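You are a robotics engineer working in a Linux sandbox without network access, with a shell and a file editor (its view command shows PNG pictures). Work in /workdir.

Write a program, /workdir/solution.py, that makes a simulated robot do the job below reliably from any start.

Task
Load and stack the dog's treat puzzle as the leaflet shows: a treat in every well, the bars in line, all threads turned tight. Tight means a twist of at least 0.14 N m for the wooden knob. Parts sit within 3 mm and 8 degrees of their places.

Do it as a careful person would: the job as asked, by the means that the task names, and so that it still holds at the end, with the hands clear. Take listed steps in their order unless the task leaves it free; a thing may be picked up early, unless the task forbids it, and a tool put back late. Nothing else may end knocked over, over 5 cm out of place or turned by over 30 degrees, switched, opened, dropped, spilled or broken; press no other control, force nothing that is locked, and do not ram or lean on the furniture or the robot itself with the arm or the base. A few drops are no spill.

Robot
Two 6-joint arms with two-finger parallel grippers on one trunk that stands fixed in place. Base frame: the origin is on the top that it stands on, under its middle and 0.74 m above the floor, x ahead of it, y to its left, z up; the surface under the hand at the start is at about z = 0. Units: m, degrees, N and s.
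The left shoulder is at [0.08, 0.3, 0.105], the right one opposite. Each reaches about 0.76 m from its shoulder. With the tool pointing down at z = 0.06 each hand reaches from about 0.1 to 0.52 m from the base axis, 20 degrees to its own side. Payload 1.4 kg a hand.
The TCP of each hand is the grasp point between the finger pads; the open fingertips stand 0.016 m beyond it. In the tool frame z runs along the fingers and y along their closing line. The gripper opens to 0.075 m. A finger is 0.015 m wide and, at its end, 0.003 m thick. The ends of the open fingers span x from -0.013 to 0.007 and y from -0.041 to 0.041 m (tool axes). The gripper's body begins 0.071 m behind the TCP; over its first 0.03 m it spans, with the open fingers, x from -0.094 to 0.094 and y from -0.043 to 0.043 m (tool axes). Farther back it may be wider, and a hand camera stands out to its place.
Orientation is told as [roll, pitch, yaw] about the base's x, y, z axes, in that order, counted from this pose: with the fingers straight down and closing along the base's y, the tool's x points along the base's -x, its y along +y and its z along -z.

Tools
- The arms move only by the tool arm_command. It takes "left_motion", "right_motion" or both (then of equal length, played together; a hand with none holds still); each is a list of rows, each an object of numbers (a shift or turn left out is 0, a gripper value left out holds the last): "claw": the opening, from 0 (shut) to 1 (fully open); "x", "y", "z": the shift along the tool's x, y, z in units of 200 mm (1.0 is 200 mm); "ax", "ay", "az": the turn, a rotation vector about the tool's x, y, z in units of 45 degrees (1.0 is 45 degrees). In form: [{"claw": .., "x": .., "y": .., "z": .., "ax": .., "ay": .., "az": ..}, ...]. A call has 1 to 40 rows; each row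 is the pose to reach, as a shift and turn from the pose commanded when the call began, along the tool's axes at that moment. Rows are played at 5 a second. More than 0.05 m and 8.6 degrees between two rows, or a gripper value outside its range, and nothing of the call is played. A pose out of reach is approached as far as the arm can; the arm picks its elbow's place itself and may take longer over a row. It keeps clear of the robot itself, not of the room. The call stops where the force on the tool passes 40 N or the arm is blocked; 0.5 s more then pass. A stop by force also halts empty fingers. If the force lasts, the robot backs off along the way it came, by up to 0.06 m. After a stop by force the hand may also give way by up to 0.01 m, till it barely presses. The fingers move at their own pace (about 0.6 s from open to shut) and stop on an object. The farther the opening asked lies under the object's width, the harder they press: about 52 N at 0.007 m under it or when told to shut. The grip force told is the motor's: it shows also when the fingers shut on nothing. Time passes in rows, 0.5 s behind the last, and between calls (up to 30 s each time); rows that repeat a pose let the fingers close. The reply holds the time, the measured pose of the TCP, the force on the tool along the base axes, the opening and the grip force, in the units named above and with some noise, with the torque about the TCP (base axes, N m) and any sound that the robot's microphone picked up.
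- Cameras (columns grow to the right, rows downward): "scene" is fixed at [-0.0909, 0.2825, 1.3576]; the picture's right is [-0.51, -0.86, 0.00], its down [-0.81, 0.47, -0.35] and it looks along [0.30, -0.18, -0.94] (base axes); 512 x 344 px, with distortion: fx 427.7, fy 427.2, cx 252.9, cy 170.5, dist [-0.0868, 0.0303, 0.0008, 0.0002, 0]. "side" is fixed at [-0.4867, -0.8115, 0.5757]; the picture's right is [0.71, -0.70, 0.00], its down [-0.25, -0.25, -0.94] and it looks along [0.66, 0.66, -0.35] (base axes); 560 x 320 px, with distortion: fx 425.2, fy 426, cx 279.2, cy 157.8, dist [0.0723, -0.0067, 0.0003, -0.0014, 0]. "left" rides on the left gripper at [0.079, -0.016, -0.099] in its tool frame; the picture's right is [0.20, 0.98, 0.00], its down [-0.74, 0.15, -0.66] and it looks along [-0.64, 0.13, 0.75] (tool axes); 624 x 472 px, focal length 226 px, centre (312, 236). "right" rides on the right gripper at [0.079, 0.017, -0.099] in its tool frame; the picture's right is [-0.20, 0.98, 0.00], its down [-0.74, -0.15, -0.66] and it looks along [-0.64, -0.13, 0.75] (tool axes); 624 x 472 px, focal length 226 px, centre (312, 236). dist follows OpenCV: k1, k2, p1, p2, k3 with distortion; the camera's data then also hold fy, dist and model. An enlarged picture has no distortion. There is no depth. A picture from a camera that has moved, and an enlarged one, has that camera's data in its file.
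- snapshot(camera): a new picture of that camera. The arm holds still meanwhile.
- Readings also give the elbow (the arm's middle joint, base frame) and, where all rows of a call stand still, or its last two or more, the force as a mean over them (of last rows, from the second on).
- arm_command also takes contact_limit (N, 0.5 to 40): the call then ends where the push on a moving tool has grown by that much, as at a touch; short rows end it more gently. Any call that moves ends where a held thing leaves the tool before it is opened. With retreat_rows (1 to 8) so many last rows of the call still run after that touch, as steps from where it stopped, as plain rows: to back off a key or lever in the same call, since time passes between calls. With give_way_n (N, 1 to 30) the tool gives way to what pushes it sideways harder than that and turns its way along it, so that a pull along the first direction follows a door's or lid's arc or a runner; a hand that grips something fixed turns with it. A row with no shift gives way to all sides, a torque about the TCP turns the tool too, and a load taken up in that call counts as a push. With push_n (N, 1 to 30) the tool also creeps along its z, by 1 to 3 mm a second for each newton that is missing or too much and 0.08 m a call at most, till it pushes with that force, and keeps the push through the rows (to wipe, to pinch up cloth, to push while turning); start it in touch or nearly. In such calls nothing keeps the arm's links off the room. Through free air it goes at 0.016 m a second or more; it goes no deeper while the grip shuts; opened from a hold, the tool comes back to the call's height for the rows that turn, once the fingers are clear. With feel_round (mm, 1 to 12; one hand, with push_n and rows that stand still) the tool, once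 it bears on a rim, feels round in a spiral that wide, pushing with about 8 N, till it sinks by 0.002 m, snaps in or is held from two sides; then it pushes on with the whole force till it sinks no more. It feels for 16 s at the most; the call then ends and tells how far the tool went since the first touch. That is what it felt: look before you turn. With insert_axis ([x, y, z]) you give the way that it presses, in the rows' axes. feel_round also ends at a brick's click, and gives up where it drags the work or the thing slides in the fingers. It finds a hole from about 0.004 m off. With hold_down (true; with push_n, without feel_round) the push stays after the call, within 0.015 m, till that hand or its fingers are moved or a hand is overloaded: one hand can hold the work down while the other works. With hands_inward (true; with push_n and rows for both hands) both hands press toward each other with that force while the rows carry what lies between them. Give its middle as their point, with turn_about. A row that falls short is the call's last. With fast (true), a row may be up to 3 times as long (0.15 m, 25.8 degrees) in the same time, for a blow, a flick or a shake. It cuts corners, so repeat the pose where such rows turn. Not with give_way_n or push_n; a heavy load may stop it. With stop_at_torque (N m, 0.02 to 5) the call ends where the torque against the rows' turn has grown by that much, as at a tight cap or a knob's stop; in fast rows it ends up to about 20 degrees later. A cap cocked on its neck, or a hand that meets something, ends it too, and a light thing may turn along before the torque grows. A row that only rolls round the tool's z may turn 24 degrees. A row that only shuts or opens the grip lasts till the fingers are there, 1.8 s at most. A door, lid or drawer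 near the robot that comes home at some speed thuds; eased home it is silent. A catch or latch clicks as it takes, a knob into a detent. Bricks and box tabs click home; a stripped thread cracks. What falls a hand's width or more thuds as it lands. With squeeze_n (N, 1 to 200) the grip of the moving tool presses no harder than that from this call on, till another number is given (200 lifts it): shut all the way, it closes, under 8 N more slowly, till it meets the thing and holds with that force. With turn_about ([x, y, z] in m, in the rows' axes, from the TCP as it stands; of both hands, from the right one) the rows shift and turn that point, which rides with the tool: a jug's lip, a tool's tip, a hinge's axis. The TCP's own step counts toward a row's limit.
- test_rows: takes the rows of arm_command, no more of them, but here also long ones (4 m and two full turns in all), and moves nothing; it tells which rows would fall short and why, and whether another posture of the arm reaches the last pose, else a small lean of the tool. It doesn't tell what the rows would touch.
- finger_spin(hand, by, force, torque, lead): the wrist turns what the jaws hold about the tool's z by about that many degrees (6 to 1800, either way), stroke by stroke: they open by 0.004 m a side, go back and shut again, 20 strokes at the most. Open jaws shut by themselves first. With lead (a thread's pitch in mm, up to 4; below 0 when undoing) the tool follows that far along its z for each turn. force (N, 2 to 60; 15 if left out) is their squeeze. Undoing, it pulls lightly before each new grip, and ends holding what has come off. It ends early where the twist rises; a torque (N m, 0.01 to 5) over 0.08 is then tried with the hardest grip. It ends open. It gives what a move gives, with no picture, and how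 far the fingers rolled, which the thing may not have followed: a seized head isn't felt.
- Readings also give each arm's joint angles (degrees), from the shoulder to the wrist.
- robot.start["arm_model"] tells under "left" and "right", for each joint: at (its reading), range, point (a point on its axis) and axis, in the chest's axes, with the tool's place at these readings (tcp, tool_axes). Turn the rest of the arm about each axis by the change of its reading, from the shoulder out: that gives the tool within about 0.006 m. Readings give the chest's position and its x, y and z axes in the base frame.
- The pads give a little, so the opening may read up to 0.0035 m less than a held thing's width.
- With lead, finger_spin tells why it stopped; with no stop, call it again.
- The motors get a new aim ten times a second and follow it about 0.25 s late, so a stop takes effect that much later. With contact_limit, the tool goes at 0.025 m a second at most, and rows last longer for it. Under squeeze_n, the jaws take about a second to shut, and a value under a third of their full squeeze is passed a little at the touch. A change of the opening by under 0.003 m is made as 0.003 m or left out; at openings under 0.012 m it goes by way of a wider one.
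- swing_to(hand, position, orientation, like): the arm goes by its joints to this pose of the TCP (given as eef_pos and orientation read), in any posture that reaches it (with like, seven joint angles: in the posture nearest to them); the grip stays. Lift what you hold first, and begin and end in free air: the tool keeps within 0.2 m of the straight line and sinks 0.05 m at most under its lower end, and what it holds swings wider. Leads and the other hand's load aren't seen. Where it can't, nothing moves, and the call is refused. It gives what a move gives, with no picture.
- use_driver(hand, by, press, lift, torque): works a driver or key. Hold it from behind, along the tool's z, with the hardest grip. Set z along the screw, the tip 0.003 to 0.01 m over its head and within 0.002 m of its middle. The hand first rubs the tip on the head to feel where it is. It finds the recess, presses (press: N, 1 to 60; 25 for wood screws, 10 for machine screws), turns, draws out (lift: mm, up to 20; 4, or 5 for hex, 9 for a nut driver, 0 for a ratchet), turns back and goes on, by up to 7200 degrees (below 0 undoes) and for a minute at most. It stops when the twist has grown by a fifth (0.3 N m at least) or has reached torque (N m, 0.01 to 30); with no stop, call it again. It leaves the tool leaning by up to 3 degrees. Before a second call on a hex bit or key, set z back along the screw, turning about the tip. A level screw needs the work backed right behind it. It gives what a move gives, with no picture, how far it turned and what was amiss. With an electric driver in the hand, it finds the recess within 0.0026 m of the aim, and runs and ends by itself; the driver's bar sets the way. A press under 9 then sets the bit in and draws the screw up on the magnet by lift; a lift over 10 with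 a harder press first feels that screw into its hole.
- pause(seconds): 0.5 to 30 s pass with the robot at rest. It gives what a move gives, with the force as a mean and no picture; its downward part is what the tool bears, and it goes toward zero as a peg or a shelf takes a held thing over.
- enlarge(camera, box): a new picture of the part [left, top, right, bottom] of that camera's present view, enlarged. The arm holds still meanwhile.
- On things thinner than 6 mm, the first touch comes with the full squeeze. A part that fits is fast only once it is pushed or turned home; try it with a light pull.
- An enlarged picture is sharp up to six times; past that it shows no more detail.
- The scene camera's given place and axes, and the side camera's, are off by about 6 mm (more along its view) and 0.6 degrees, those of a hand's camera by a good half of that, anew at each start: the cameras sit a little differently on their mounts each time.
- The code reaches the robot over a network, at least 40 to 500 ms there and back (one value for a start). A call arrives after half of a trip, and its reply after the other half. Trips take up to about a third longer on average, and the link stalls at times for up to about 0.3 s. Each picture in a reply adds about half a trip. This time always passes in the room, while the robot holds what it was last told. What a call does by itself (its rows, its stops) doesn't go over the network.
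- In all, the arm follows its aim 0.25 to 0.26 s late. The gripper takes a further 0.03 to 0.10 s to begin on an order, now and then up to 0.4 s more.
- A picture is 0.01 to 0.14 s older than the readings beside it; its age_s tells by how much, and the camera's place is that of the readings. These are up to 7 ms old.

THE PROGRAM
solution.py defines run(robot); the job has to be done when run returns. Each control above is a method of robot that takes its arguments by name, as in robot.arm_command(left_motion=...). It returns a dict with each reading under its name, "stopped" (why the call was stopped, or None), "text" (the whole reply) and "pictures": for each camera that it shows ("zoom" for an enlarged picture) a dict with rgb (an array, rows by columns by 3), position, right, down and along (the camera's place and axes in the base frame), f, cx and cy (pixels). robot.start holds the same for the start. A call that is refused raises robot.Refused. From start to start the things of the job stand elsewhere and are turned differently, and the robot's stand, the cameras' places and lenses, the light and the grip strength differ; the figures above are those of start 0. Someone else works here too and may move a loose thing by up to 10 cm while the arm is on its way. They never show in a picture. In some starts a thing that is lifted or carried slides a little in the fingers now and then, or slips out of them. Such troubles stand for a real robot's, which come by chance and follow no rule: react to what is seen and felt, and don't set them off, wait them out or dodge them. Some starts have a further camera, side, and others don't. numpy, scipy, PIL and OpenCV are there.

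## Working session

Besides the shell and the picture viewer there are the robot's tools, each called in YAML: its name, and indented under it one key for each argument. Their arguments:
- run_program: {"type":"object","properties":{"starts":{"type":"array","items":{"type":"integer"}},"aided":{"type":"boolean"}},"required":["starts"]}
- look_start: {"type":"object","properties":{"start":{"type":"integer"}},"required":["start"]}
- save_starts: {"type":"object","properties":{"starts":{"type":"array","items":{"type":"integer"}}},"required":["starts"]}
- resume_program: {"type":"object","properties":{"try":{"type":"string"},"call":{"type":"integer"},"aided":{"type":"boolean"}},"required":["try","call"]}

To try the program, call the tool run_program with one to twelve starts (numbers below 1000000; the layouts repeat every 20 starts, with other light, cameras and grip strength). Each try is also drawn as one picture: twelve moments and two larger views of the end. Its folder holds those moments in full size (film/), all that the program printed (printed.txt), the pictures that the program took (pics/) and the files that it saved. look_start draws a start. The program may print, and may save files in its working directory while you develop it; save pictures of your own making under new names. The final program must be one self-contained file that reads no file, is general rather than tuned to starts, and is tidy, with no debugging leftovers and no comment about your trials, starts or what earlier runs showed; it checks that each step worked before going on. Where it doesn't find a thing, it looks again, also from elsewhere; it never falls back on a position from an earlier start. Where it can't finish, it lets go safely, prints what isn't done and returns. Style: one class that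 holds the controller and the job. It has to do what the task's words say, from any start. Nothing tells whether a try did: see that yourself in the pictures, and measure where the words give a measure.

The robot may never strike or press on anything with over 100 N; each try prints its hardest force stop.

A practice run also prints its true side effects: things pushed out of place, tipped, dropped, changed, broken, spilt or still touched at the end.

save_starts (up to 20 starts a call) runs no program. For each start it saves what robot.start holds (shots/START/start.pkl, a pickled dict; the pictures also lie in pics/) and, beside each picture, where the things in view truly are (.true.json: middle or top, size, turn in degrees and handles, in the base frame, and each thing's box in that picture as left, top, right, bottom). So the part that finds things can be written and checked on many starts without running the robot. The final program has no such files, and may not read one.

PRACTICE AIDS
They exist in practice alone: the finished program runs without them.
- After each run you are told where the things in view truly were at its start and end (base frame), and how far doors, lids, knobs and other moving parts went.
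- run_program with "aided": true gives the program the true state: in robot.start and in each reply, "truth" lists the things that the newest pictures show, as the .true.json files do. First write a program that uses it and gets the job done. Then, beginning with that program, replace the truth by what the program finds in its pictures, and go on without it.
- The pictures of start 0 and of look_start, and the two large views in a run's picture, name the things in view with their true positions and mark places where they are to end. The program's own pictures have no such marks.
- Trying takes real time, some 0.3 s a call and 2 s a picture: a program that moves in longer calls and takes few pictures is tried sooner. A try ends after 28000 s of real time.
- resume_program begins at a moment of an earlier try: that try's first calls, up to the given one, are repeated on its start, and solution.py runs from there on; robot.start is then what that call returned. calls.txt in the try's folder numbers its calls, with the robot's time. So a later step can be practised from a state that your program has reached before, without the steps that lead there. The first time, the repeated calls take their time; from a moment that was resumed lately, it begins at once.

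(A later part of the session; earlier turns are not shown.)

```bash
cd /workdir && cat src/30_vision.py src/40_survey.py
```

```text
    # ---- Measuring in pictures ----

    def stated_camera(self, camera):
        picture = self.robot.start["pictures"][camera]
        return frame(picture["position"], rotvec_of(np.transpose([picture[k] for k in ("right", "down", "along")])))

    def camera_pose(self, camera, state=None):
        state = self.state if state is None else state
        error = state[..., self.slots[camera + " mount"]]
        carrier = self.pose(camera if camera in HANDS else None, state)
        return carrier @ self.mounts[camera] @ frame(error[..., :3], error[..., 3:])

    def view(self, camera, points, margin):
        """A new picture, enlarged so that it shows the points and a margin around them."""
        whole = self.robot.start["pictures"][camera]
        local = apply(inverse(self.camera_pose(camera)), np.array(points, float))
        local[:, 2] = np.maximum(local[:, 2], 0.03)
        local = np.vstack([local + [margin, margin, 0], local - [margin, margin, 0]])
        lens = np.array([[whole["f"], 0, whole["cx"]], [0, whole["f"], whole["cy"]], [0, 0, 1.0]])
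        spots = cv2.projectPoints(local, np.zeros(3), np.zeros(3), lens, np.array(whole.get("dist", [0] * 5), float))[0]
        size = np.array(whole["rgb"].shape[1::-1])
        spots = np.clip(spots[:, 0], 0, size)
        half = size / 2 * max((np.ptp(spots, axis=0) / size).max(), 1 / 3 if camera in HANDS else 1 / 6)
        middle = np.clip((spots.min(axis=0) + spots.max(axis=0)) / 2, half, size - half)
        box = np.rint(np.r_[middle - half, middle + half]).astype(int).tolist()
        picture = self.robot.enlarge(camera=camera, box=box)["pictures"]["zoom"]
        rgb = cv2.GaussianBlur(np.asarray(picture["rgb"], np.float32), (0, 0), 0.8)
        return SimpleNamespace(camera=camera, rgb=rgb, logs=np.log(rgb + 5), size=np.array(rgb.shape[1::-1]),
                               focal=picture["f"], centre=np.array([picture["cx"], picture["cy"]]) - 0.5)

    @staticmethod
    def pixels(view, points):
        """Projects points given in the camera's frame."""
        return view.centre + view.focal * points[..., :2] / np.maximum(points[..., 2:], 1e-3)

    @staticmethod
    def sample(image, pixels):
        return cv2.remap(image, pixels.astype(np.float32), None, cv2.INTER_CUBIC, borderMode=cv2.BORDER_REPLICATE)

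    def open_to_view(self, view, points):
        """Which points lie inside the picture and not behind the camera's own hand."""
        free = np.zeros(view.size[::-1], np.uint8)
        free[4:-4, 4:-4] = 1
        into_camera = inverse(self.camera_pose(view.camera))
        if view.camera in HANDS:
            half = self.opening(view.camera) / 2
            lumps = [[(x, side * (half + y), z) for z, back, front, thickness in FINGER_CUTS[i:i + 2]
                      for x in (back, front) for y in (0, thickness)] for i in range(6) for side in (1, -1)]
            lumps.append([(x, y, z) for x in (-0.094, 0.007) for y in (-0.05, 0.05) for z in (-0.055, -0.12)])
            for lump in lumps:
                corners = self.pixels(view, apply(into_camera @ self.pose(view.camera), np.array(lump)))
                cv2.fillConvexPoly(free, cv2.convexHull(np.rint(corners).astype(np.int32)), 0)
            free = cv2.erode(free, np.ones((5, 5), np.uint8))
        column, row = np.clip(np.rint(self.pixels(view, apply(into_camera, points))), 0, view.size - 1).astype(int).T
        return free[row, column] > 0

    def visible_edges(self, view, name):
        """Points and tangents, in their own frame, of the edges of a thing or of a hand's fingers."""
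        if name in HANDS:
            rows = [[a + share * (b - a) + [0, self.opening(name) / 2, 0], unit(b - a)]
                    for a, b in FINGER_EDGES for share in np.linspace(0, 1, 2 + int(np.linalg.norm(b - a) / 0.002))]
            return np.vstack([rows, np.multiply(rows, [1, -1, 1])])
        pose, eye = self.pose(name), self.camera_pose(view.camera)[:3, 3]
        edges = edge_points(self.form(name), apply(inverse(pose), eye)[0])
        edges = edges[self.open_to_view(view, apply(pose, edges[:, 0]))]
        probes = apply(pose, edges[:, 0] + 0.0003 * edges[:, 2])[:, None]
        reach = np.append(np.arange(0, 0.01, 0.001), np.arange(0.01, 0.28, 0.003))[:, None]
        seen = self.distance_to({name, *self.present()}, probes + reach * unit(eye - probes)).min(axis=1) > 0
        if self.form(name).fillet:
            seen &= self.distance_to([name], probes - reach[:20] * unit(eye - probes)).min(axis=1) > 0
        return edges[seen, :2]

    def project_edges(self, view, name, edges, state):
        """Pixels and normals of the edge points, and how the pixels change with the state."""
        states = state + 1e-6 * np.eye(len(state) + 1, len(state))
        relative = inverse(self.camera_pose(view.camera, states)) @ self.pose(name, states)
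        places = self.pixels(view, apply(relative, edges[:, 0]))
        ahead = self.pixels(view, apply(relative[-1], edges[:, 0] + 1e-4 * edges[:, 1]))
        normals = unit(ahead - places[-1])[:, ::-1] * [1, -1]
        return places[-1], normals, np.moveaxis(places[:-1] - places[-1], 0, -1) / 1e-6

    @staticmethod
    def edge_maps(rgb):
        """How clearly each pixel lies on an edge, for eight directions of the edge's normal."""
        logs = np.log(np.maximum(rgb, 0) + 15)
        across, down = (cv2.Sobel(logs, cv2.CV_32F, *order) / 8 for order in ((1, 0), (0, 1)))
        slopes = np.array([np.linalg.norm(np.cos(a) * across + np.sin(a) * down, axis=2)
                           for a in np.arange(8) * np.pi / 8], np.float32)
        return np.maximum(slopes - np.roll(slopes, 4, axis=0), 0) / (slopes + 0.04)

    def rough_fit(self, view, name, edges):
        """The state, among those that the belief allows, that best lays the model over the picture's edges."""
        places, normals, slopes = self.project_edges(view, name, edges, self.state)
        values, vectors = np.linalg.eigh(self.covariance)
        root = vectors * np.sqrt(np.maximum(values, 0))
        _, sizes, modes = np.linalg.svd(slopes.reshape(-1, len(root)) @ root, full_matrices=False)
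        sizes = sizes / np.sqrt(len(places))
        if sizes[0] < 1:
            return self.state
        modes, sizes = root @ modes[sizes > 0.4].T, sizes[sizes > 0.4]
        chosen = self.random.permutation(len(places))[:160]
        places, shifts = places[chosen], slopes[chosen] @ modes
        bins = np.rint(np.arctan2(normals[chosen, 1], normals[chosen, 0]) * 8 / np.pi).astype(int) % 8
        maps = self.edge_maps(view.rgb)
        draws = 1.2 * self.random.standard_normal((6000, len(sizes)))
        for blur in (4, 3, 2, 1.5, 1, 0.7):
            blurred = np.array([cv2.GaussianBlur(layer, (0, 0), blur) for layer in maps])
            spots = np.clip(np.rint(places[..., None] + shifts @ draws.T), 0, view.size[:, None] - 1).astype(int)
            scores = blurred[bins[:, None], spots[:, 1], spots[:, 0]].mean(axis=0)
            best = draws[np.argsort(-scores * np.exp(-0.004 * np.sum(draws ** 2, axis=1)))[:40]]
            scatter = self.random.standard_normal((2400, len(sizes))) * np.minimum(0.5, 0.6 * blur / sizes)
            draws = np.vstack([best, np.repeat(best, 60, axis=0) + scatter])
        return self.state + modes @ best[0]

    def nearest_edges(self, view, places, normals, reach):
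        """How far along each normal the picture's edge lies, and whether there is one."""
        steps = np.arange(-reach - 1, reach + 1.01, 0.25)
        lines = places[:, None] + steps[:, None] * normals[:, None]
        sideways = normals[:, None, ::-1] * [1, -1]
        colours = sum(self.sample(view.rgb, lines + side * sideways) for side in (-1, 0, 1)) / 3
        slopes = np.linalg.norm(colours[:, 4:] - colours[:, :-4], axis=2) / (colours.mean(axis=(1, 2))[:, None] + 15)
        middle, steps = slopes[:, 1:-1], steps[3:-3]
        peaks = (middle >= slopes[:, :-2]) & (middle >= slopes[:, 2:]) & (middle > 0.03)
        best = np.argmax(peaks * middle * np.exp(-0.5 * (steps / reach) ** 2), axis=1)
        return steps[best], peaks.any(axis=1)

    def fit(self, view, name):
        """One filter update: the share of the thing's edges that was found, the new state and its covariance."""
        before = self.state
        edges = self.visible_edges(view, name)
        if len(edges) > 20:
            self.state = self.rough_fit(view, name, edges)
            edges = self.visible_edges(view, name)
        state, self.state = self.state, before
        if len(edges) <= 20:
            return 0, before, self.covariance
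        scale = view.focal / (inverse(self.camera_pose(view.camera)) @ self.pose(name))[2, 3]
        noise = np.hypot(0.4, 0.00018 * scale)
        # A tray's flared wall has no sharp edge.
        trust = min(1, (3 if "tray" in name else 30) / len(edges)) / noise ** 2
        for reach in noise * np.array([8, 6, 4, 4, 4]):
            places, normals, slopes = self.project_edges(view, name, edges, state)
            gaps, found = self.nearest_edges(view, places, normals, reach)
            slopes = np.einsum("pi,pis->ps", normals, slopes)
            wanted, misses = gaps + slopes @ (state - before), gaps / 2
            for _ in range(3):
                weights = found * trust / (1 + (3 * misses / reach) ** 2) ** 2
                information = slopes.T @ (weights[:, None] * slopes)
                covariance = np.linalg.solve(np.eye(len(state)) + self.covariance @ information, self.covariance)
                state = before + covariance @ slopes.T @ (weights * wanted)
                misses = wanted - slopes @ (state - before)
        gaps, found = self.nearest_edges(view, *self.project_edges(view, name, edges, state)[:2], 8 * noise)
        found &= np.abs(gaps) < (6 if "tray" in name else 2.3) * noise
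        # A bar's long sides still match when it has slid along itself, so the edges across it count half.
        ways = edges[:, 1, :2] ** 2 + 0.01
        return np.mean(found @ ways / ways.sum(axis=0)), state, (covariance + covariance.T) / 2

    def measure(self, view, name):
        """Updates the belief from a picture if the thing is recognised in it."""
        share, state, covariance = self.fit(view, name)
        recognised = share > (0.5 if name in LARGE + HANDS else 0.6)
        if recognised:
            self.state, self.covariance = state, covariance
        return recognised

    def view_of(self, camera, names, margin=0.012):
        return self.view(camera, np.vstack([apply(self.pose(name), self.corners(name)) for name in names]), margin)

    def look(self, camera, names, margin=0.012, also=()):
        """Takes a picture of the things and measures them; returns those that were recognised."""
        view = self.view_of(camera, names, margin)
        return [name for name in [*names, *also] if self.measure(view, name)]

    # ---- Finding things ----

    def plan_view(self, view, height, cell):
        """Redraws a picture as a map of one level: the cells' places, their colours and which of them it shows."""
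        xs, ys = (np.arange(*span, cell) for span in WORKSPACE)
        grid = np.stack(np.broadcast_arrays(xs, ys[:, None], height), axis=-1)
        seen = self.open_to_view(view, grid.reshape(-1, 3)).reshape(grid.shape[:2])
        part = np.ix_(seen.any(axis=1), seen.any(axis=0))
        pixels = self.pixels(view, apply(inverse(self.camera_pose(view.camera)), grid[part]))
        return grid[part], self.sample(view.logs, pixels), seen[part]

    @staticmethod
    def template(form, pose, eye, cell, half):
        """A kernel that rewards edges along a shape's outline and counts edges on its top against it."""
        edges = edge_points(form, eye @ pose[:3, :3])
        edges = edges[np.abs(edges[:, 0, 2] - form.rim) < 0.001 + 3 * form.fillet]
        kernel = np.zeros((2 * half + 1, 2 * half + 1, 3), np.float32)
        if form.small:
            edges = edges[sight_gap(form, edges[:, 0], eye @ pose[:3, :3]) > -0.0002]
            steps = np.arange(-half, half + 1) * cell
            cells = np.stack(np.broadcast_arrays(steps, steps[:, None], form.rim), axis=-1)
            top = shape_distance(form, (cells + (form.height - form.rim) * eye / eye[2]) @ pose[:3, :3]) < 1e-5
            kernel[top, 2] = -0.3 / top.sum()
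        points, tangents, _ = np.moveaxis(edges @ pose[:3, :3].T, 1, 0)
        points -= np.outer(points[:, 2] - form.rim, eye / eye[2])
        columns, rows = np.rint(points[:, :2].T / cell).astype(int) + half
        ways = -(tangents[:, 0] + 1j * tangents[:, 1]) ** 2 / len(points)
        np.add.at(kernel[..., :2], (rows, columns), np.c_[ways.real, ways.imag])
        return kernel

    def appearance(self, view, form, pose):
        """The colour of a shape's top at a pose, and how evenly it differs from what surrounds it."""
        relative = inverse(self.camera_pose(view.camera)) @ pose
        eye = inverse(relative)[:3, 3]
        edges = edge_points(form, eye)
        around = edges[:, 0] + (0.002 if form.small else 0.005) * edges[:, 2]
        rings = (1, 0.75, 0.5) if form is SHAPES["treat tray"] else (1,)
        top = np.vstack([share * footprint(form) for share in rings]) + [0, 0, form.height]
        top, around = (self.sample(view.logs, self.pixels(view, apply(relative, points))[None])[0]
                       for points in (top, around[sight_gap(form, around, eye) > 0.001]))
        usual = np.median(top, axis=0)
        colour = min(COLOURS, key=lambda colour: np.linalg.norm(np.diff(usual) + COLOURS[colour]))
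        likeness = [np.exp(-np.sum((logs - usual) ** 2, axis=1) / spread ** 2).mean()
                    for logs, spread in ((top, 0.3), (around, 0.2))]
        return colour, likeness[0] - likeness[1]

    def sightings(self, view, kind):
        """The places where a picture seems to show a kind of thing."""
        form = SHAPES[kind]
        cell, step = (0.0008, 10) if form.small else (0.002, 2)
        grid, logs, seen = self.plan_view(view, form.rim, cell)
        slopes = (cv2.Sobel(logs, cv2.CV_32F, 1, 0) + 1j * cv2.Sobel(logs, cv2.CV_32F, 0, 1)) / 8
        ways, energy = np.sum(slopes ** 2, axis=2), np.sum(np.abs(slopes) ** 2, axis=2)
        field = np.dstack([ways.real, ways.imag, energy]) * (seen / (energy + 0.045 ** 2))[..., None]
        half = int(np.hypot(*form.solids[0][2:4]) / cell) + 24
        field = np.pad(field.astype(np.float32), ((half, half), (half, half), (0, 0)))
        eye = self.camera_pose(view.camera)[:3, 3] - grid[seen].mean(axis=0)
        turns = turn("z", np.radians(np.arange(0, 360 / len(form.symmetries), step)))
        scores = [cv2.matchTemplate(field, self.template(form, pose, eye, cell, half), cv2.TM_CCORR) for pose in turns]
        scores, best_turns = np.max(scores, axis=0) * seen, np.argmax(scores, axis=0)
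        found = []
        for _ in range(10):
            best = np.unravel_index(scores.argmax(), scores.shape)
            pose = frame(grid[best] * [1, 1, 0]) @ turns[best_turns[best]]
            colour, contrast = self.appearance(view, form, pose)
            found.append(SimpleNamespace(view=view, sort=(kind, colour), score=scores[best] + 0.4 * contrast,
                                         pose=inverse(self.camera_pose(view.camera)) @ pose @ up(form.rim)))
            scores[np.linalg.norm(grid - grid[best], axis=-1) < 0.02] = -1
        return sorted(found, key=lambda sighting: -sighting.score)

    def ground(self, points, ignored):
        """The height of the highest large thing, or of the table, under points."""
        heights = np.arange(0.001, SEATS[-1].height + 1e-4, 0.001)
        names = [name for name in self.present([ignored]) if name in LARGE]
        probes = points[..., None, :] * [1, 1, 0] + np.outer(heights - 0.001, [0, 0, 1])
        return np.max((self.distance_to(names, probes) < -1e-4) * heights, axis=-1)

    def resting(self, name, pose):
        """Sets a level pose down on what lies under it, or beside an edge that it barely overlaps."""
        points = footprint(self.form(name))
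        shifts = frame([(x, y, 0) for x in (0, -0.003, 0.003) for y in (0, -0.003, 0.003)])
        ground = min(self.ground(apply(shifts @ pose, points), name), key=np.sum)
        along, across, height = linprog([0, 0, 1], -points - [0, 0, 1], -ground, bounds=(-1, 1)).x
        return frame([*pose[:2, 3], height], [0, 0, heading(pose)]) @ frame(rotvec=np.arctan([across, -along, 0]))

    def enter(self, name, sighting):
        """Believes a thing to be where it was sighted, unless that is ruled out."""
        form, view = self.form(name), sighting.view
        seen = self.camera_pose(view.camera) @ sighting.pose
        ray = self.camera_pose(view.camera)[:3, 3] - seen[:3, 3]
        level = frame((seen[:3, 3] + ray * (form.rim - seen[2, 3]) / ray[2]) * [1, 1, 0], [0, 0, heading(seen)])
        if name in self.things:
            level = min(level @ form.symmetries, key=lambda pose: abs(heading(inverse(self.pose(name)) @ pose)))
        pose = level
        for _ in range(0 if name in FURNISHINGS else 3):
            pose = self.resting(name, frame(ray * pose[2, 3] / ray[2]) @ level)
        taken = [self.pose(other) for other in self.present(FURNISHINGS) if self.form(other).small == form.small]
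        if name == "knob" and "base" in self.things:
            taken += [self.seat_pose(seat) for seat in SEATS[:2]]
        if (any(np.linalg.norm((other - pose)[:3, 3]) < 0.015 for other in taken)
                or name in FURNISHINGS and self.ground(pose[None, :3, 3], name) > 0):
            return False
        tilt = 0.1 + min(np.degrees(lean(pose)), 8)
        self.believe(name, pose, [100, 100, 0.2 + tilt / 2], [tilt, tilt, 8 if form.small else 2])
        # The place is known only relative to the camera, whose own error it shares.
        slopes = self.project_edges(view, name, np.array([[[0, 0, form.rim], [1, 0, 0]]]), self.state)[2][0]
        spread = slopes @ self.covariance
        noise = np.eye(2) * (0.002 * view.focal / np.linalg.norm(ray)) ** 2
        self.covariance = self.covariance - spread.T @ np.linalg.solve(spread @ slopes.T + noise, spread)
        return True

    def search(self, view, names):
        """Enters the missing things that a picture shows clearly; returns the doubtful sightings."""
        doubtful = []
        found = {kind: self.sightings(view, kind) for kind in {SORTS[name][0] for name in self.missing & set(names)}}
        for name in names:
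            for sighting in found.get(SORTS[name][0], []):
                if name not in self.missing or sighting.sort != SORTS[name] or sighting.score < 0.4:
                    continue
                if sighting.score < (0.65 if self.form(name).small else 0.85):
                    doubtful.append((name, sighting))
                elif self.enter(name, sighting):
                    self.missing.remove(name)
                    self.measure(self.view_of(view.camera, [name]) if name in LARGE else view, name)
        return doubtful

    def check_sightings(self, doubtful):
        """Takes a close look at the likeliest of the doubtful sightings."""
        looks = 0
        for name, sighting in sorted(doubtful, key=lambda entry: -entry[1].score):
            if looks < 5 and name in self.missing and self.enter(name, sighting):
                looks += 1
                if self.look_from_above(self.nearer_hand(self.pose(name)), [name], 0.025):
                    self.missing.remove(name)

    def patches(self):
        """The middles of the patches of the table, nearest first to where the missing things should be."""
        rest = [np.array([x, y, 0]) for x in (0.22, 0.42) for y in (-0.4, -0.2, 0, 0.2, 0.4)]
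        while rest and self.missing:
            known = [name for name in sorted(self.missing) + ["treat tray"] if name in self.things]
            if known:
                rest.sort(key=lambda middle: np.linalg.norm(middle - self.pose(known[0])[:3, 3]))
            yield rest.pop(0)

    def find_leaflet(self, view):
        """The leaflet's foot is where a wide stretch of pale paper begins."""
        grid, logs, seen = self.plan_view(view, 0, 0.004)
        behind = grid[..., 0] > max((self.pose(name)[0, 3] for name in self.things), default=np.inf)
        paper = seen & behind & (np.linalg.norm(np.diff(logs) + COLOURS["grey"], axis=2) < 0.2)
        wide = np.sum(paper & (self.distance_to(self.things, grid) > 0.01), axis=0) * 0.004 > 0.2
        self.leaflet_foot = grid[0, wide, 0].min(initial=np.inf)

    def survey(self):
        """Checks that the large things stand where they did, and finds whatever is missing."""
        for hand in HANDS:
            self.park(hand)
        for name in LARGE:
            if name not in self.missing and not self.things[name].parent:
                self.doubt(name, [2, 2, 0], [0, 0, 1])
                if not self.look("scene", [name]):
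                    self.missing.add(name)
        overview = self.view("scene", [(x, y, 0) for x in WORKSPACE[0] for y in WORKSPACE[1] * 0.88], 0)
        doubtful = self.search(overview, LARGE)
        self.find_leaflet(overview)
        for middle in self.patches():
            corners = [middle + (x, y, 0) for x in (-0.1, 0.1) for y in (-0.1, 0.1)]
            doubtful += self.search(self.view("scene", corners, 0.02), SORTS)
        if not self.calibrated and not self.missing & set(LARGE):
            self.calibrate()
            self.find_leaflet(overview)
        self.check_sightings(doubtful)
        for middle in self.patches():
            hand = self.nearer_hand(frame(middle))
            self.hover(hand, middle, FAR_VIEW)
            self.check_sightings(self.search(self.view(hand, [middle], 0.13), SORTS))
```

```bash
cd /workdir && cat src/50_plan.py src/60_actions.py
```

```text
    # ---- Planning ----

    def seat_pose(self, seat):
        return self.pose(seat.support) @ frame([seat.along, 0, seat.height])

    def misfit(self, name, goal):
        """How far a thing is from a pose: sideways, in height, and in degrees of turn."""
        offset = inverse(goal) @ self.pose(name)
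        turned = np.abs(heading(offset @ self.form(name).symmetries)).min()
        return np.linalg.norm(offset[:2, 3]), offset[2, 3], np.degrees(turned)

    def in_seat(self, name, seat):
        sideways, height, _ = self.misfit(name, self.seat_pose(seat))
        return sideways < 0.007 and height < (0.011 if name == "knob" else 0.003) and lean(self.pose(name)) < 0.15

    @staticmethod
    def drop_of(seat):
        """From how high above its seat a part is lowered."""
        return WELL_DEPTH + 0.01 if seat.along else POST_TOP + 0.006 - seat.height

    def nearer_hand(self, pose):
        return min(HANDS, key=lambda hand: self.stretch(hand, pose))

    def reach(self, hand, poses, rise):
        """Rates tool poses and the way down to them: below 0 they can't be taken, at 1 they leave room to spare."""
        room = np.min([self.joint_room(hand, self.joints_for(hand, up(h) @ poses)) for h in (0, rise)], axis=0)
        return np.minimum(np.minimum((room - 1.5) / 5, (0.58 - self.stretch(hand, poses)) / 0.15), 1)

    def space(self, poses, opening, rise, name):
        """Rates in the same way the room that the open hand has beside the thing that it goes for."""
        way = up(np.linspace(0, rise, 5)) @ poses[..., None, :, :]
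        return np.minimum((self.clearance(way, self.hand_points(opening), [name]).min(axis=-1) - 0.0005) / 0.003, 1)

    def holds(self, name, pose, drop=None):
        """Rates every way to take a thing at a pose or, given a drop, to set it down there."""
        kind, holds = SORTS[name][0], []
        rise = drop or HOVER[kind]
        for grip in GRIPS[kind][:1 if drop else None]:
            grasps = (self.form(name).symmetries @ turn("z", np.radians(grip.turn)) @ frame([grip.shift, 0, grip.tip])
                      @ turn("y", -np.radians(grip.tilts))[:, None] @ DOWN @ frame(-FINGERTIP))
            # Nothing else may get between the fingers.
            between = FINGERTIP - [0, 0, 0.002] + np.outer(np.linspace(-1, 1, 25), [0, grip.width / 2 + 0.0005, 0])
            plays = [(0.0025, 0.0025)] if drop else grip.plays
            grasps = np.array([grasps @ frame([0, (one - other) / 2, 0]) for one, other in plays])
            spaces = []
            for play, tools in zip(plays, pose @ grasps):
                blocked = self.clearance(tools, between * [1, 1 + sum(play) / grip.width, 1], [name]) < -0.001
                spaces.append(np.minimum(self.space(tools, grip.width + sum(play), rise, name) - blocked,
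                                         1 if drop else np.interp(min(play), (0.0005, 0.004, 0.0075), (0, 0.9, 1))))
            for hand in HANDS:
                eases = np.minimum(spaces, self.reach(hand, pose @ grasps[0], rise)) + 0.05 * (np.array(spaces) - 1)
                eases -= 0.02 * np.abs(self.joints_for(hand, pose @ grasps[0])[..., 5])
                for i, tilt in enumerate(grip.tilts):
                    play, side = np.unravel_index(eases[:, i].argmax(), eases[:, i].shape)
                    key = (name, hand, grip, tilt)
                    holds.append(Hold(eases[play, i, side] - 0.02 * i - 0.2 * self.attempts[key],
                                      key, hand, grasps[play, i, side], grip.width + sum(plays[play])))
        return holds

    def choose_hold(self, name, seat):
        """The best way to get a part to its seat: a rating, the hold to take it with, and perhaps one to change to."""
        settings = self.holds(name, self.seat_pose(seat), self.drop_of(seat))
        second = max(settings, key=lambda hold: hold.ease)
        plans = []
        takings = self.holds(name, self.pose(name))
        for hold, setting in zip(takings, settings):
            plans.append((min(hold.ease, setting.ease) + 0.05 * (hold.ease + setting.ease), hold, None))
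        for hold in takings:
            plans.append((min(hold.ease, second.ease, 0.45) - 0.25 + 0.05 * (hold.ease + second.ease), hold, second))
        return max(plans, key=lambda plan: plan[0])

    def free_spot(self, name, holds):
        """A pose on the table or in a tray, clear of everything, that suits each of the holds."""
        form, cell = self.form(name), 0.005
        grid = np.stack(np.meshgrid(*(np.arange(*span, cell) for span in WORKSPACE), [0.009], indexing="ij"), -1)[:, :, 0]
        free = self.distance_to(self.present([name]), grid) > 0.003
        room = cell * distance_transform_edt(np.pad(free & (grid[..., 0] < self.leaflet_foot), 1))[1:-1, 1:-1]
        places = grid[::4, ::4][(room[::4, ::4] > 0.04) & (np.abs(grid[::4, ::4, 1]) < 0.35)]
        places[:, 2] = self.ground(places, name)
        turns = turn("z", np.radians(np.arange(0, 360 / len(form.symmetries), 20)))
        poses = (frame(places)[:, None] @ turns).reshape(-1, 4, 4)
        cells = np.rint((apply(poses, footprint(form))[..., :2] - WORKSPACE[:, 0]) / cell).astype(int)
        room = room[tuple(np.clip(cells, 0, np.array(room.shape) - 1).T)].min(axis=0)
        ratings = np.minimum((room - 0.015) / 0.025, 1)
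        for hold in holds:
            tools = poses[:, None] @ form.symmetries @ hold.grasp
            eases = np.minimum(self.reach(hold.hand, tools, 0.04), ratings[:, None])
            likely = eases >= 0.6 * eases.max()
            eases[likely] = np.minimum(eases[likely], self.clearance(
                up(0.01) @ tools[likely], self.hand_points(hold.opening)[::3], [name]) / 0.012)
            ratings = eases.max(axis=1)
        return poses[np.argmax(ratings - 0.5 * np.linalg.norm(poses[:, :3, 3] - self.pose(name)[:3, 3], axis=1))]

    def vantage(self, hand, point, distances):
        """Joint angles from which the hand's camera looks down on a point as steeply as it can."""
        offset = point - self.arms[hand].foot
        leans = np.radians(np.arange(0, 45, 5))[:, None, None]
        rays = np.sin(leans + 0.45) * [-1, 0, 0] + np.cos(leans + 0.45) * [0, 0, 1]
        poses = (frame(point, [0, 0, np.arctan2(offset[1], offset[0])])
                 @ frame(rays * np.array(distances)[:, None], leans * [0, -1, 0])
                 @ DOWN @ frame(-self.mounts[hand][:3, 3])).reshape(-1, 4, 4)
        joints = self.joints_for(hand, poses)
        clear = self.clearance(poses, self.hand_points(FULL_OPENING))
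        return joints[np.argmax(np.minimum(np.minimum(self.joint_room(hand, joints) / 4, clear / 0.02), 1))]

    # ---- Handling things ----

    def use(self, hand):
        """Gets the other arm out of the way."""
        self.park(HANDS[hand == "left"])

    def hover(self, hand, point, distances):
        self.use(hand)
        self.travel(hand, self.vantage(hand, point, distances), FULL_OPENING)

    def look_from_above(self, hand, names, margin=0.012):
        """Takes the hand's camera over the first of the things; returns those that it recognises."""
        self.hover(hand, self.pose(names[0])[:3, 3], FAR_VIEW if names[0] in LARGE else NEAR_VIEW)
        return self.look(hand, names, margin)

    def lose(self, name):
        self.missing.add(name)
        raise Trouble(f"the {name} isn't where it should be")

    def move(self, hand, pose, speed=0.06):
        if not self.straight(hand, pose, speed):
            raise Trouble(f"the {hand} arm was stopped ({self.reply['stopped']})")

    def gripping(self, hand):
        """Whether the fingers are closed on the thing that they should hold."""
        return self.opening(hand) > GRIPS[SORTS[self.held_by(hand)][0]][0].width * 0.55

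    def check_grip(self, hand):
        if not self.gripping(hand):
            raise Trouble(f"the {self.held_by(hand)} isn't in the fingers")

    def approach(self, name, hold):
        """Brings the open hand over a thing and measures it there; tells whether the hold still suits."""
        hand, height = hold.hand, HOVER[SORTS[name][0]]
        self.use(hand)
        expected = self.pose(name) @ hold.grasp
        space = self.space(expected, hold.opening, height, name)
        self.travel(hand, self.joints_for(hand, up(height) @ expected), hold.opening)
        self.doubt(name, [2, 2, 0], [0, 0, 3])
        beside = apply(up(0.03) @ self.pose(name), footprint(self.form(name)))
        trays = [tray for tray in self.present() if "tray" in tray and self.distance_to([tray], beside).min() < 0.027]
        if name not in self.look(hand, [name], 0.02, also=trays) and not self.look_from_above(hand, [name], 0.02):
            self.lose(name)
        target = self.pose(name) @ hold.grasp
        offset = inverse(self.pose(hand)) @ up(height) @ target
        return (np.linalg.norm(offset[:3, 3]) < 0.01 and abs(heading(offset)) < 0.2
                and self.space(target, hold.opening, height, name) > space - 0.2)

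    def take(self, name, hold):
        """Lowers the open hand around a thing and grips it."""
        hand, kind = hold.hand, SORTS[name][0]
        target = self.pose(name) @ hold.grasp
        above = up(HOVER[kind] - 0.01) @ target
        if np.linalg.norm((self.pose(hand) - above)[:3, 3]) > 0.025 or self.opening(hand) > hold.opening + 0.004:
            self.travel(hand, self.joints_for(hand, up(0.01) @ above), hold.opening)
        self.move(hand, above)
        self.settle(hand, above, 0.0015)
        self.move(hand, target, 0.035)
        self.settle(hand, target, 0.0012)
        if np.linalg.norm((self.pose(hand) - target)[:3, 3]) > 0.004:
            raise Trouble(f"the fingers don't get down around the {name}")
        closing, offset = self.pose(hand)[:3, 1], (self.pose(hand) - self.pose(name))[:3, 3]
        self.arms[hand].source = self.pose(name)
        self.believe(name, frame(closing * (offset @ closing)) @ self.pose(name), [1, 0.4, 0.7], [2, 2, 1.5], hand)
        self.set_grip(hand, 0, squeeze_n=SQUEEZE[kind])
        self.check_grip(hand)

    def pick(self, name, seat):
        """Takes a part up for its seat; returns the hold and the one to change to, if any."""
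        for _ in range(3):
            rating, hold, second = self.choose_hold(name, seat)
            if rating < -1.5:
                raise Trouble(f"no hold suits the {name}")
            self.attempts[hold.key] += 0.5
            if self.approach(name, hold):
                break
        self.attempts[hold.key] += 0.5
        self.take(name, hold)
        self.move(hold.hand, up(0.025) @ self.pose(hold.hand))
        self.check_grip(hold.hand)
        return hold, second

    def carrying(self, hand, goal):
        """The tool's pose that puts the held thing at a goal."""
        return goal @ inverse(self.pose(self.held_by(hand))) @ self.pose(hand)

    def easiest_side(self, hand, goal, drop):
        """The symmetry by which the held thing is best turned at a goal."""
        name = self.held_by(hand)
        sides = self.form(name).symmetries
        tools = self.carrying(hand, goal @ sides)
        eases = np.minimum(self.reach(hand, tools, drop), self.space(tools, self.opening(hand), drop, name) + 0.3)
        return sides[np.argmax(eases - 0.02 * np.abs(self.joints_for(hand, tools)[:, 5]))]

    def land(self, hand, goal, support, drop):
        """Eases the held thing down the last bit, lets go of it and draws the hand up."""
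        name = self.held_by(hand)
        self.straight(hand, self.carrying(hand, up(-0.0025) @ goal), 0.012, touching=True)
        self.check_grip(hand)
        offset = inverse(goal) @ self.pose(name)
        down = offset[2, 3] < 0.004
        if down:
            self.set_grip(hand, self.opening(hand) + (0.006 if "treat" in name else 0.016))
            resting = goal @ frame(offset[:3, 3] * [1, 1, 0], [0, 0, heading(offset)])
            self.believe(name, resting, [1, 1, 0.3], [0.3, 0.3, 3], support)
            self.arms[hand].load[:] = 0
            self.attempts.clear()
        self.move(hand, up(drop) @ self.pose(hand))
        if not down:
            raise Trouble(f"the {name} doesn't go down into its place")

    def put_down(self, hand, goal):
        """Sets the held thing down in the open."""
        if self.misfit(self.held_by(hand), goal)[0] > 0.008:
            self.travel(hand, self.joints_for(hand, self.carrying(hand, up(0.025) @ goal)))
            self.settle(hand, self.carrying(hand, up(0.023) @ goal), 0.0015)
        self.straight(hand, self.carrying(hand, up(0.003) @ goal), 0.03, touching=True)
        self.land(hand, goal, None, 0.03)

    def place(self, hand, seat):
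        """Carries the held part over its seat, measures both there, and lowers it."""
        name, drop = self.held_by(hand), self.drop_of(seat)
        side = self.easiest_side(hand, self.seat_pose(seat), drop)

        def target(height):
            return self.carrying(hand, up(height) @ self.seat_pose(seat) @ side)

        # From a little to its side, the camera sees past the post and past the part itself.
        aside = frame([0, np.sign(self.mounts[hand][1, 3]) * (self.opening(hand) + 0.003), 0])
        self.travel(hand, self.joints_for(hand, target(drop + 0.004) @ aside))
        self.check_grip(hand)
        self.doubt(name, [1, 0.1, 1], [0.5, 2, 0.5])
        if not self.look(hand, [name]):
            self.doubt(name, [5, 0.3, 3], [1, 10, 1])
            if not self.look(hand, [name], 0.02):
                raise Trouble(f"the {name} has shifted in the fingers")
        self.doubt("base", [0.5, 0.5, 0], [0, 0, 0.3])
        stack = [other for other in self.seated.values() if other in LARGE]
        if not self.look(hand, ["base"] + stack[-1:]):
            raise Trouble("the puzzle isn't where it was")
        self.move(hand, target(drop))
        self.settle(hand, target(drop - 0.001))
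        if seat.along:
            self.move(hand, target(0.004), 0.035)
            self.settle(hand, target(0.003))
        elif name in LARGE:
            self.straight(hand, target(drop - 0.016), 0.02, touching=True)
            if self.misfit(name, self.seat_pose(seat))[1] < drop - 0.01:
                self.straight(hand, target(0.004), 0.03, touching=True)
            if self.misfit(name, self.seat_pose(seat))[1] > 0.01:
                self.move(hand, target(drop + 0.004), 0.03)
                raise Trouble(f"the {name} catches on the post")
        self.land(hand, up(THREAD_LENGTH * (name == "knob")) @ self.seat_pose(seat) @ side, seat.support, drop)

    def true_up(self, hand, name, seat):
        """Looks at a part in its seat, and sets it straight while it is off."""
        for corrections_left in (2, 1, 0):
            names = [name, seat.support]
            if name not in self.look_from_above(hand, names):
                self.doubt(name, [2.5, 2.5, 0], [0, 0, 15])
                if name not in self.look(hand, names):
                    self.lose(name)
            if not self.in_seat(name, seat):
                raise Trouble(f"the {name} isn't in its place")
            sideways, _, turned = self.misfit(name, self.seat_pose(seat))
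            off = sideways > 0.0023 or turned > 6 if seat.along else turned > 3.5 and name != "knob"
            if not off or not corrections_left:
                return
            hold = max(self.holds(name, self.pose(name), self.drop_of(seat)), key=lambda hold: hold.ease)
            hand, hold = hold.hand, hold._replace(opening=hold.opening + (0.003 if seat.along else 0.011))
            self.approach(name, hold)
            self.take(name, hold)
            goals = self.seat_pose(seat) @ self.form(name).symmetries
            goal = goals[np.abs(heading(inverse(goals) @ self.pose(name))).argmin()]
            if seat.along:
                self.move(hand, self.carrying(hand, up(0.003) @ goal), 0.02)
                self.settle(hand, self.carrying(hand, up(0.003) @ goal), 0.0007)
            self.land(hand, goal, seat.support, 0.03)

    def knob_hold(self):
        """The hand and the most nearly upright tool pose with which the wrist can spin the knob."""
        centre, options = self.seat_pose(SEATS[-1])[:3, 3] + [0, 0, 0.026], []
        for hand in HANDS:
            offset = centre - self.arms[hand].foot
            tilts = np.arange(-20, 21.0)
            poses = frame(centre, [0, 0, np.arctan2(offset[1], offset[0])]) @ turn("y", -np.radians(tilts)) @ DOWN
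            joints = self.joints_for(hand, poses[:, None] @ turn("z", np.linspace(-1, 1, 9) * HALF_STROKE))
            ratings = np.minimum(self.joint_room(hand, joints).min(axis=1) - 1.5, 0) * 5 - np.abs(tilts)
            options.append((ratings.max() - self.stretch(hand, poses[0]), hand, poses[ratings.argmax()]))
        return max(options, key=lambda option: option[0])[1:]

    def roll(self, hand, pose, first, last, **options):
        """Rolls the tool about its own axis; a rising angle turns the knob clockwise."""
        waypoints = self.joints_for(hand, pose @ turn("z", np.linspace(first, last, 20)))
        return self.follow(hand, self.eased(hand, waypoints, 0.1), **options)

    def twist(self, hand):
        """The torque against the tool's roll."""
        return -np.dot(self.reply[hand + "_torque"], self.forward(hand, self.arms[hand].joints)[:3, 2])

    def tighten(self, hand, pose):
        """Turns the knob in small steps with a firm grip; returns the twist that it took, less the wrist's friction."""
        self.roll(hand, pose, -0.6, -0.5)
        idle, twist = max(self.twist(hand), 0), 0
        self.set_grip(hand, 0, squeeze_n=SQUEEZE["knob"])
        for angle in -0.5 + np.radians(np.arange(3, 55, 3)):
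            self.follow(hand, self.joints_for(hand, pose @ turn("z", [angle] * 3)), touching=True)
            twist = max(twist, self.twist(hand) - idle)
            if twist > FINAL_TWIST:
                break
        self.set_grip(hand, 0.05)
        return twist

    def screw_down(self):
        """Spins the knob down stroke by stroke and turns it tight."""
        hand, pose = self.knob_hold()

        def roll_to(angle):
            if not self.roll(hand, pose, heading(inverse(pose) @ self.pose(hand)), angle):
                raise Trouble(f"the {hand} hand was stopped at the knob")

        self.doubt("base", [1, 1, 0], [0, 0, 1])
        if "red bar" not in self.look_from_above(hand, ["red bar", "base", "knob"]):
            raise Trouble("the puzzle isn't where it was")
        hand, pose = self.knob_hold()
        arm = self.arms[hand]
        above = np.clip(self.joints_for(hand, up(0.04) @ pose), arm.limits[0] + 0.03, arm.limits[1] - 0.03)
        self.use(hand)
        self.travel(hand, above, 0.055)
        self.follow(hand, self.eased(hand, np.array([above, self.joints_for(hand, pose)]), 0.04))
        self.settle(hand, pose)
        twist = 0
        for _ in range(20):
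            roll_to(-HALF_STROKE)
            self.set_grip(hand, 0, squeeze_n=12)
            if self.opening(hand) < 0.028:
                break
            free = self.roll(hand, up(-0.003) @ pose, -HALF_STROKE, HALF_STROKE, touching=True, stop_at_torque=0.15)
            self.set_grip(hand, 0.05)
            if not free:
                roll_to(-0.6)
                twist = self.tighten(hand, pose)
                if twist > LEAST_TWIST:
                    break
        self.set_grip(hand, 0.055)
        roll_to(0)
        self.follow(hand, self.eased(hand, np.array([arm.joints, above]), 0.04))
        self.believe("knob", up(THREAD_LENGTH / 2) @ self.seat_pose(SEATS[-1]), [0.3, 0.3, 4], [0.5, 0.5, 1], "base")
        if "knob" not in self.look_from_above(hand, ["knob", "red bar"]):
            del self.seated[SEATS[-1]]
            self.lose("knob")
        if twist < LEAST_TWIST or self.misfit("knob", self.seat_pose(SEATS[-1]))[1] > THREAD_LENGTH / 2:
            raise Trouble("the knob doesn't screw down")
        self.tight = True
```

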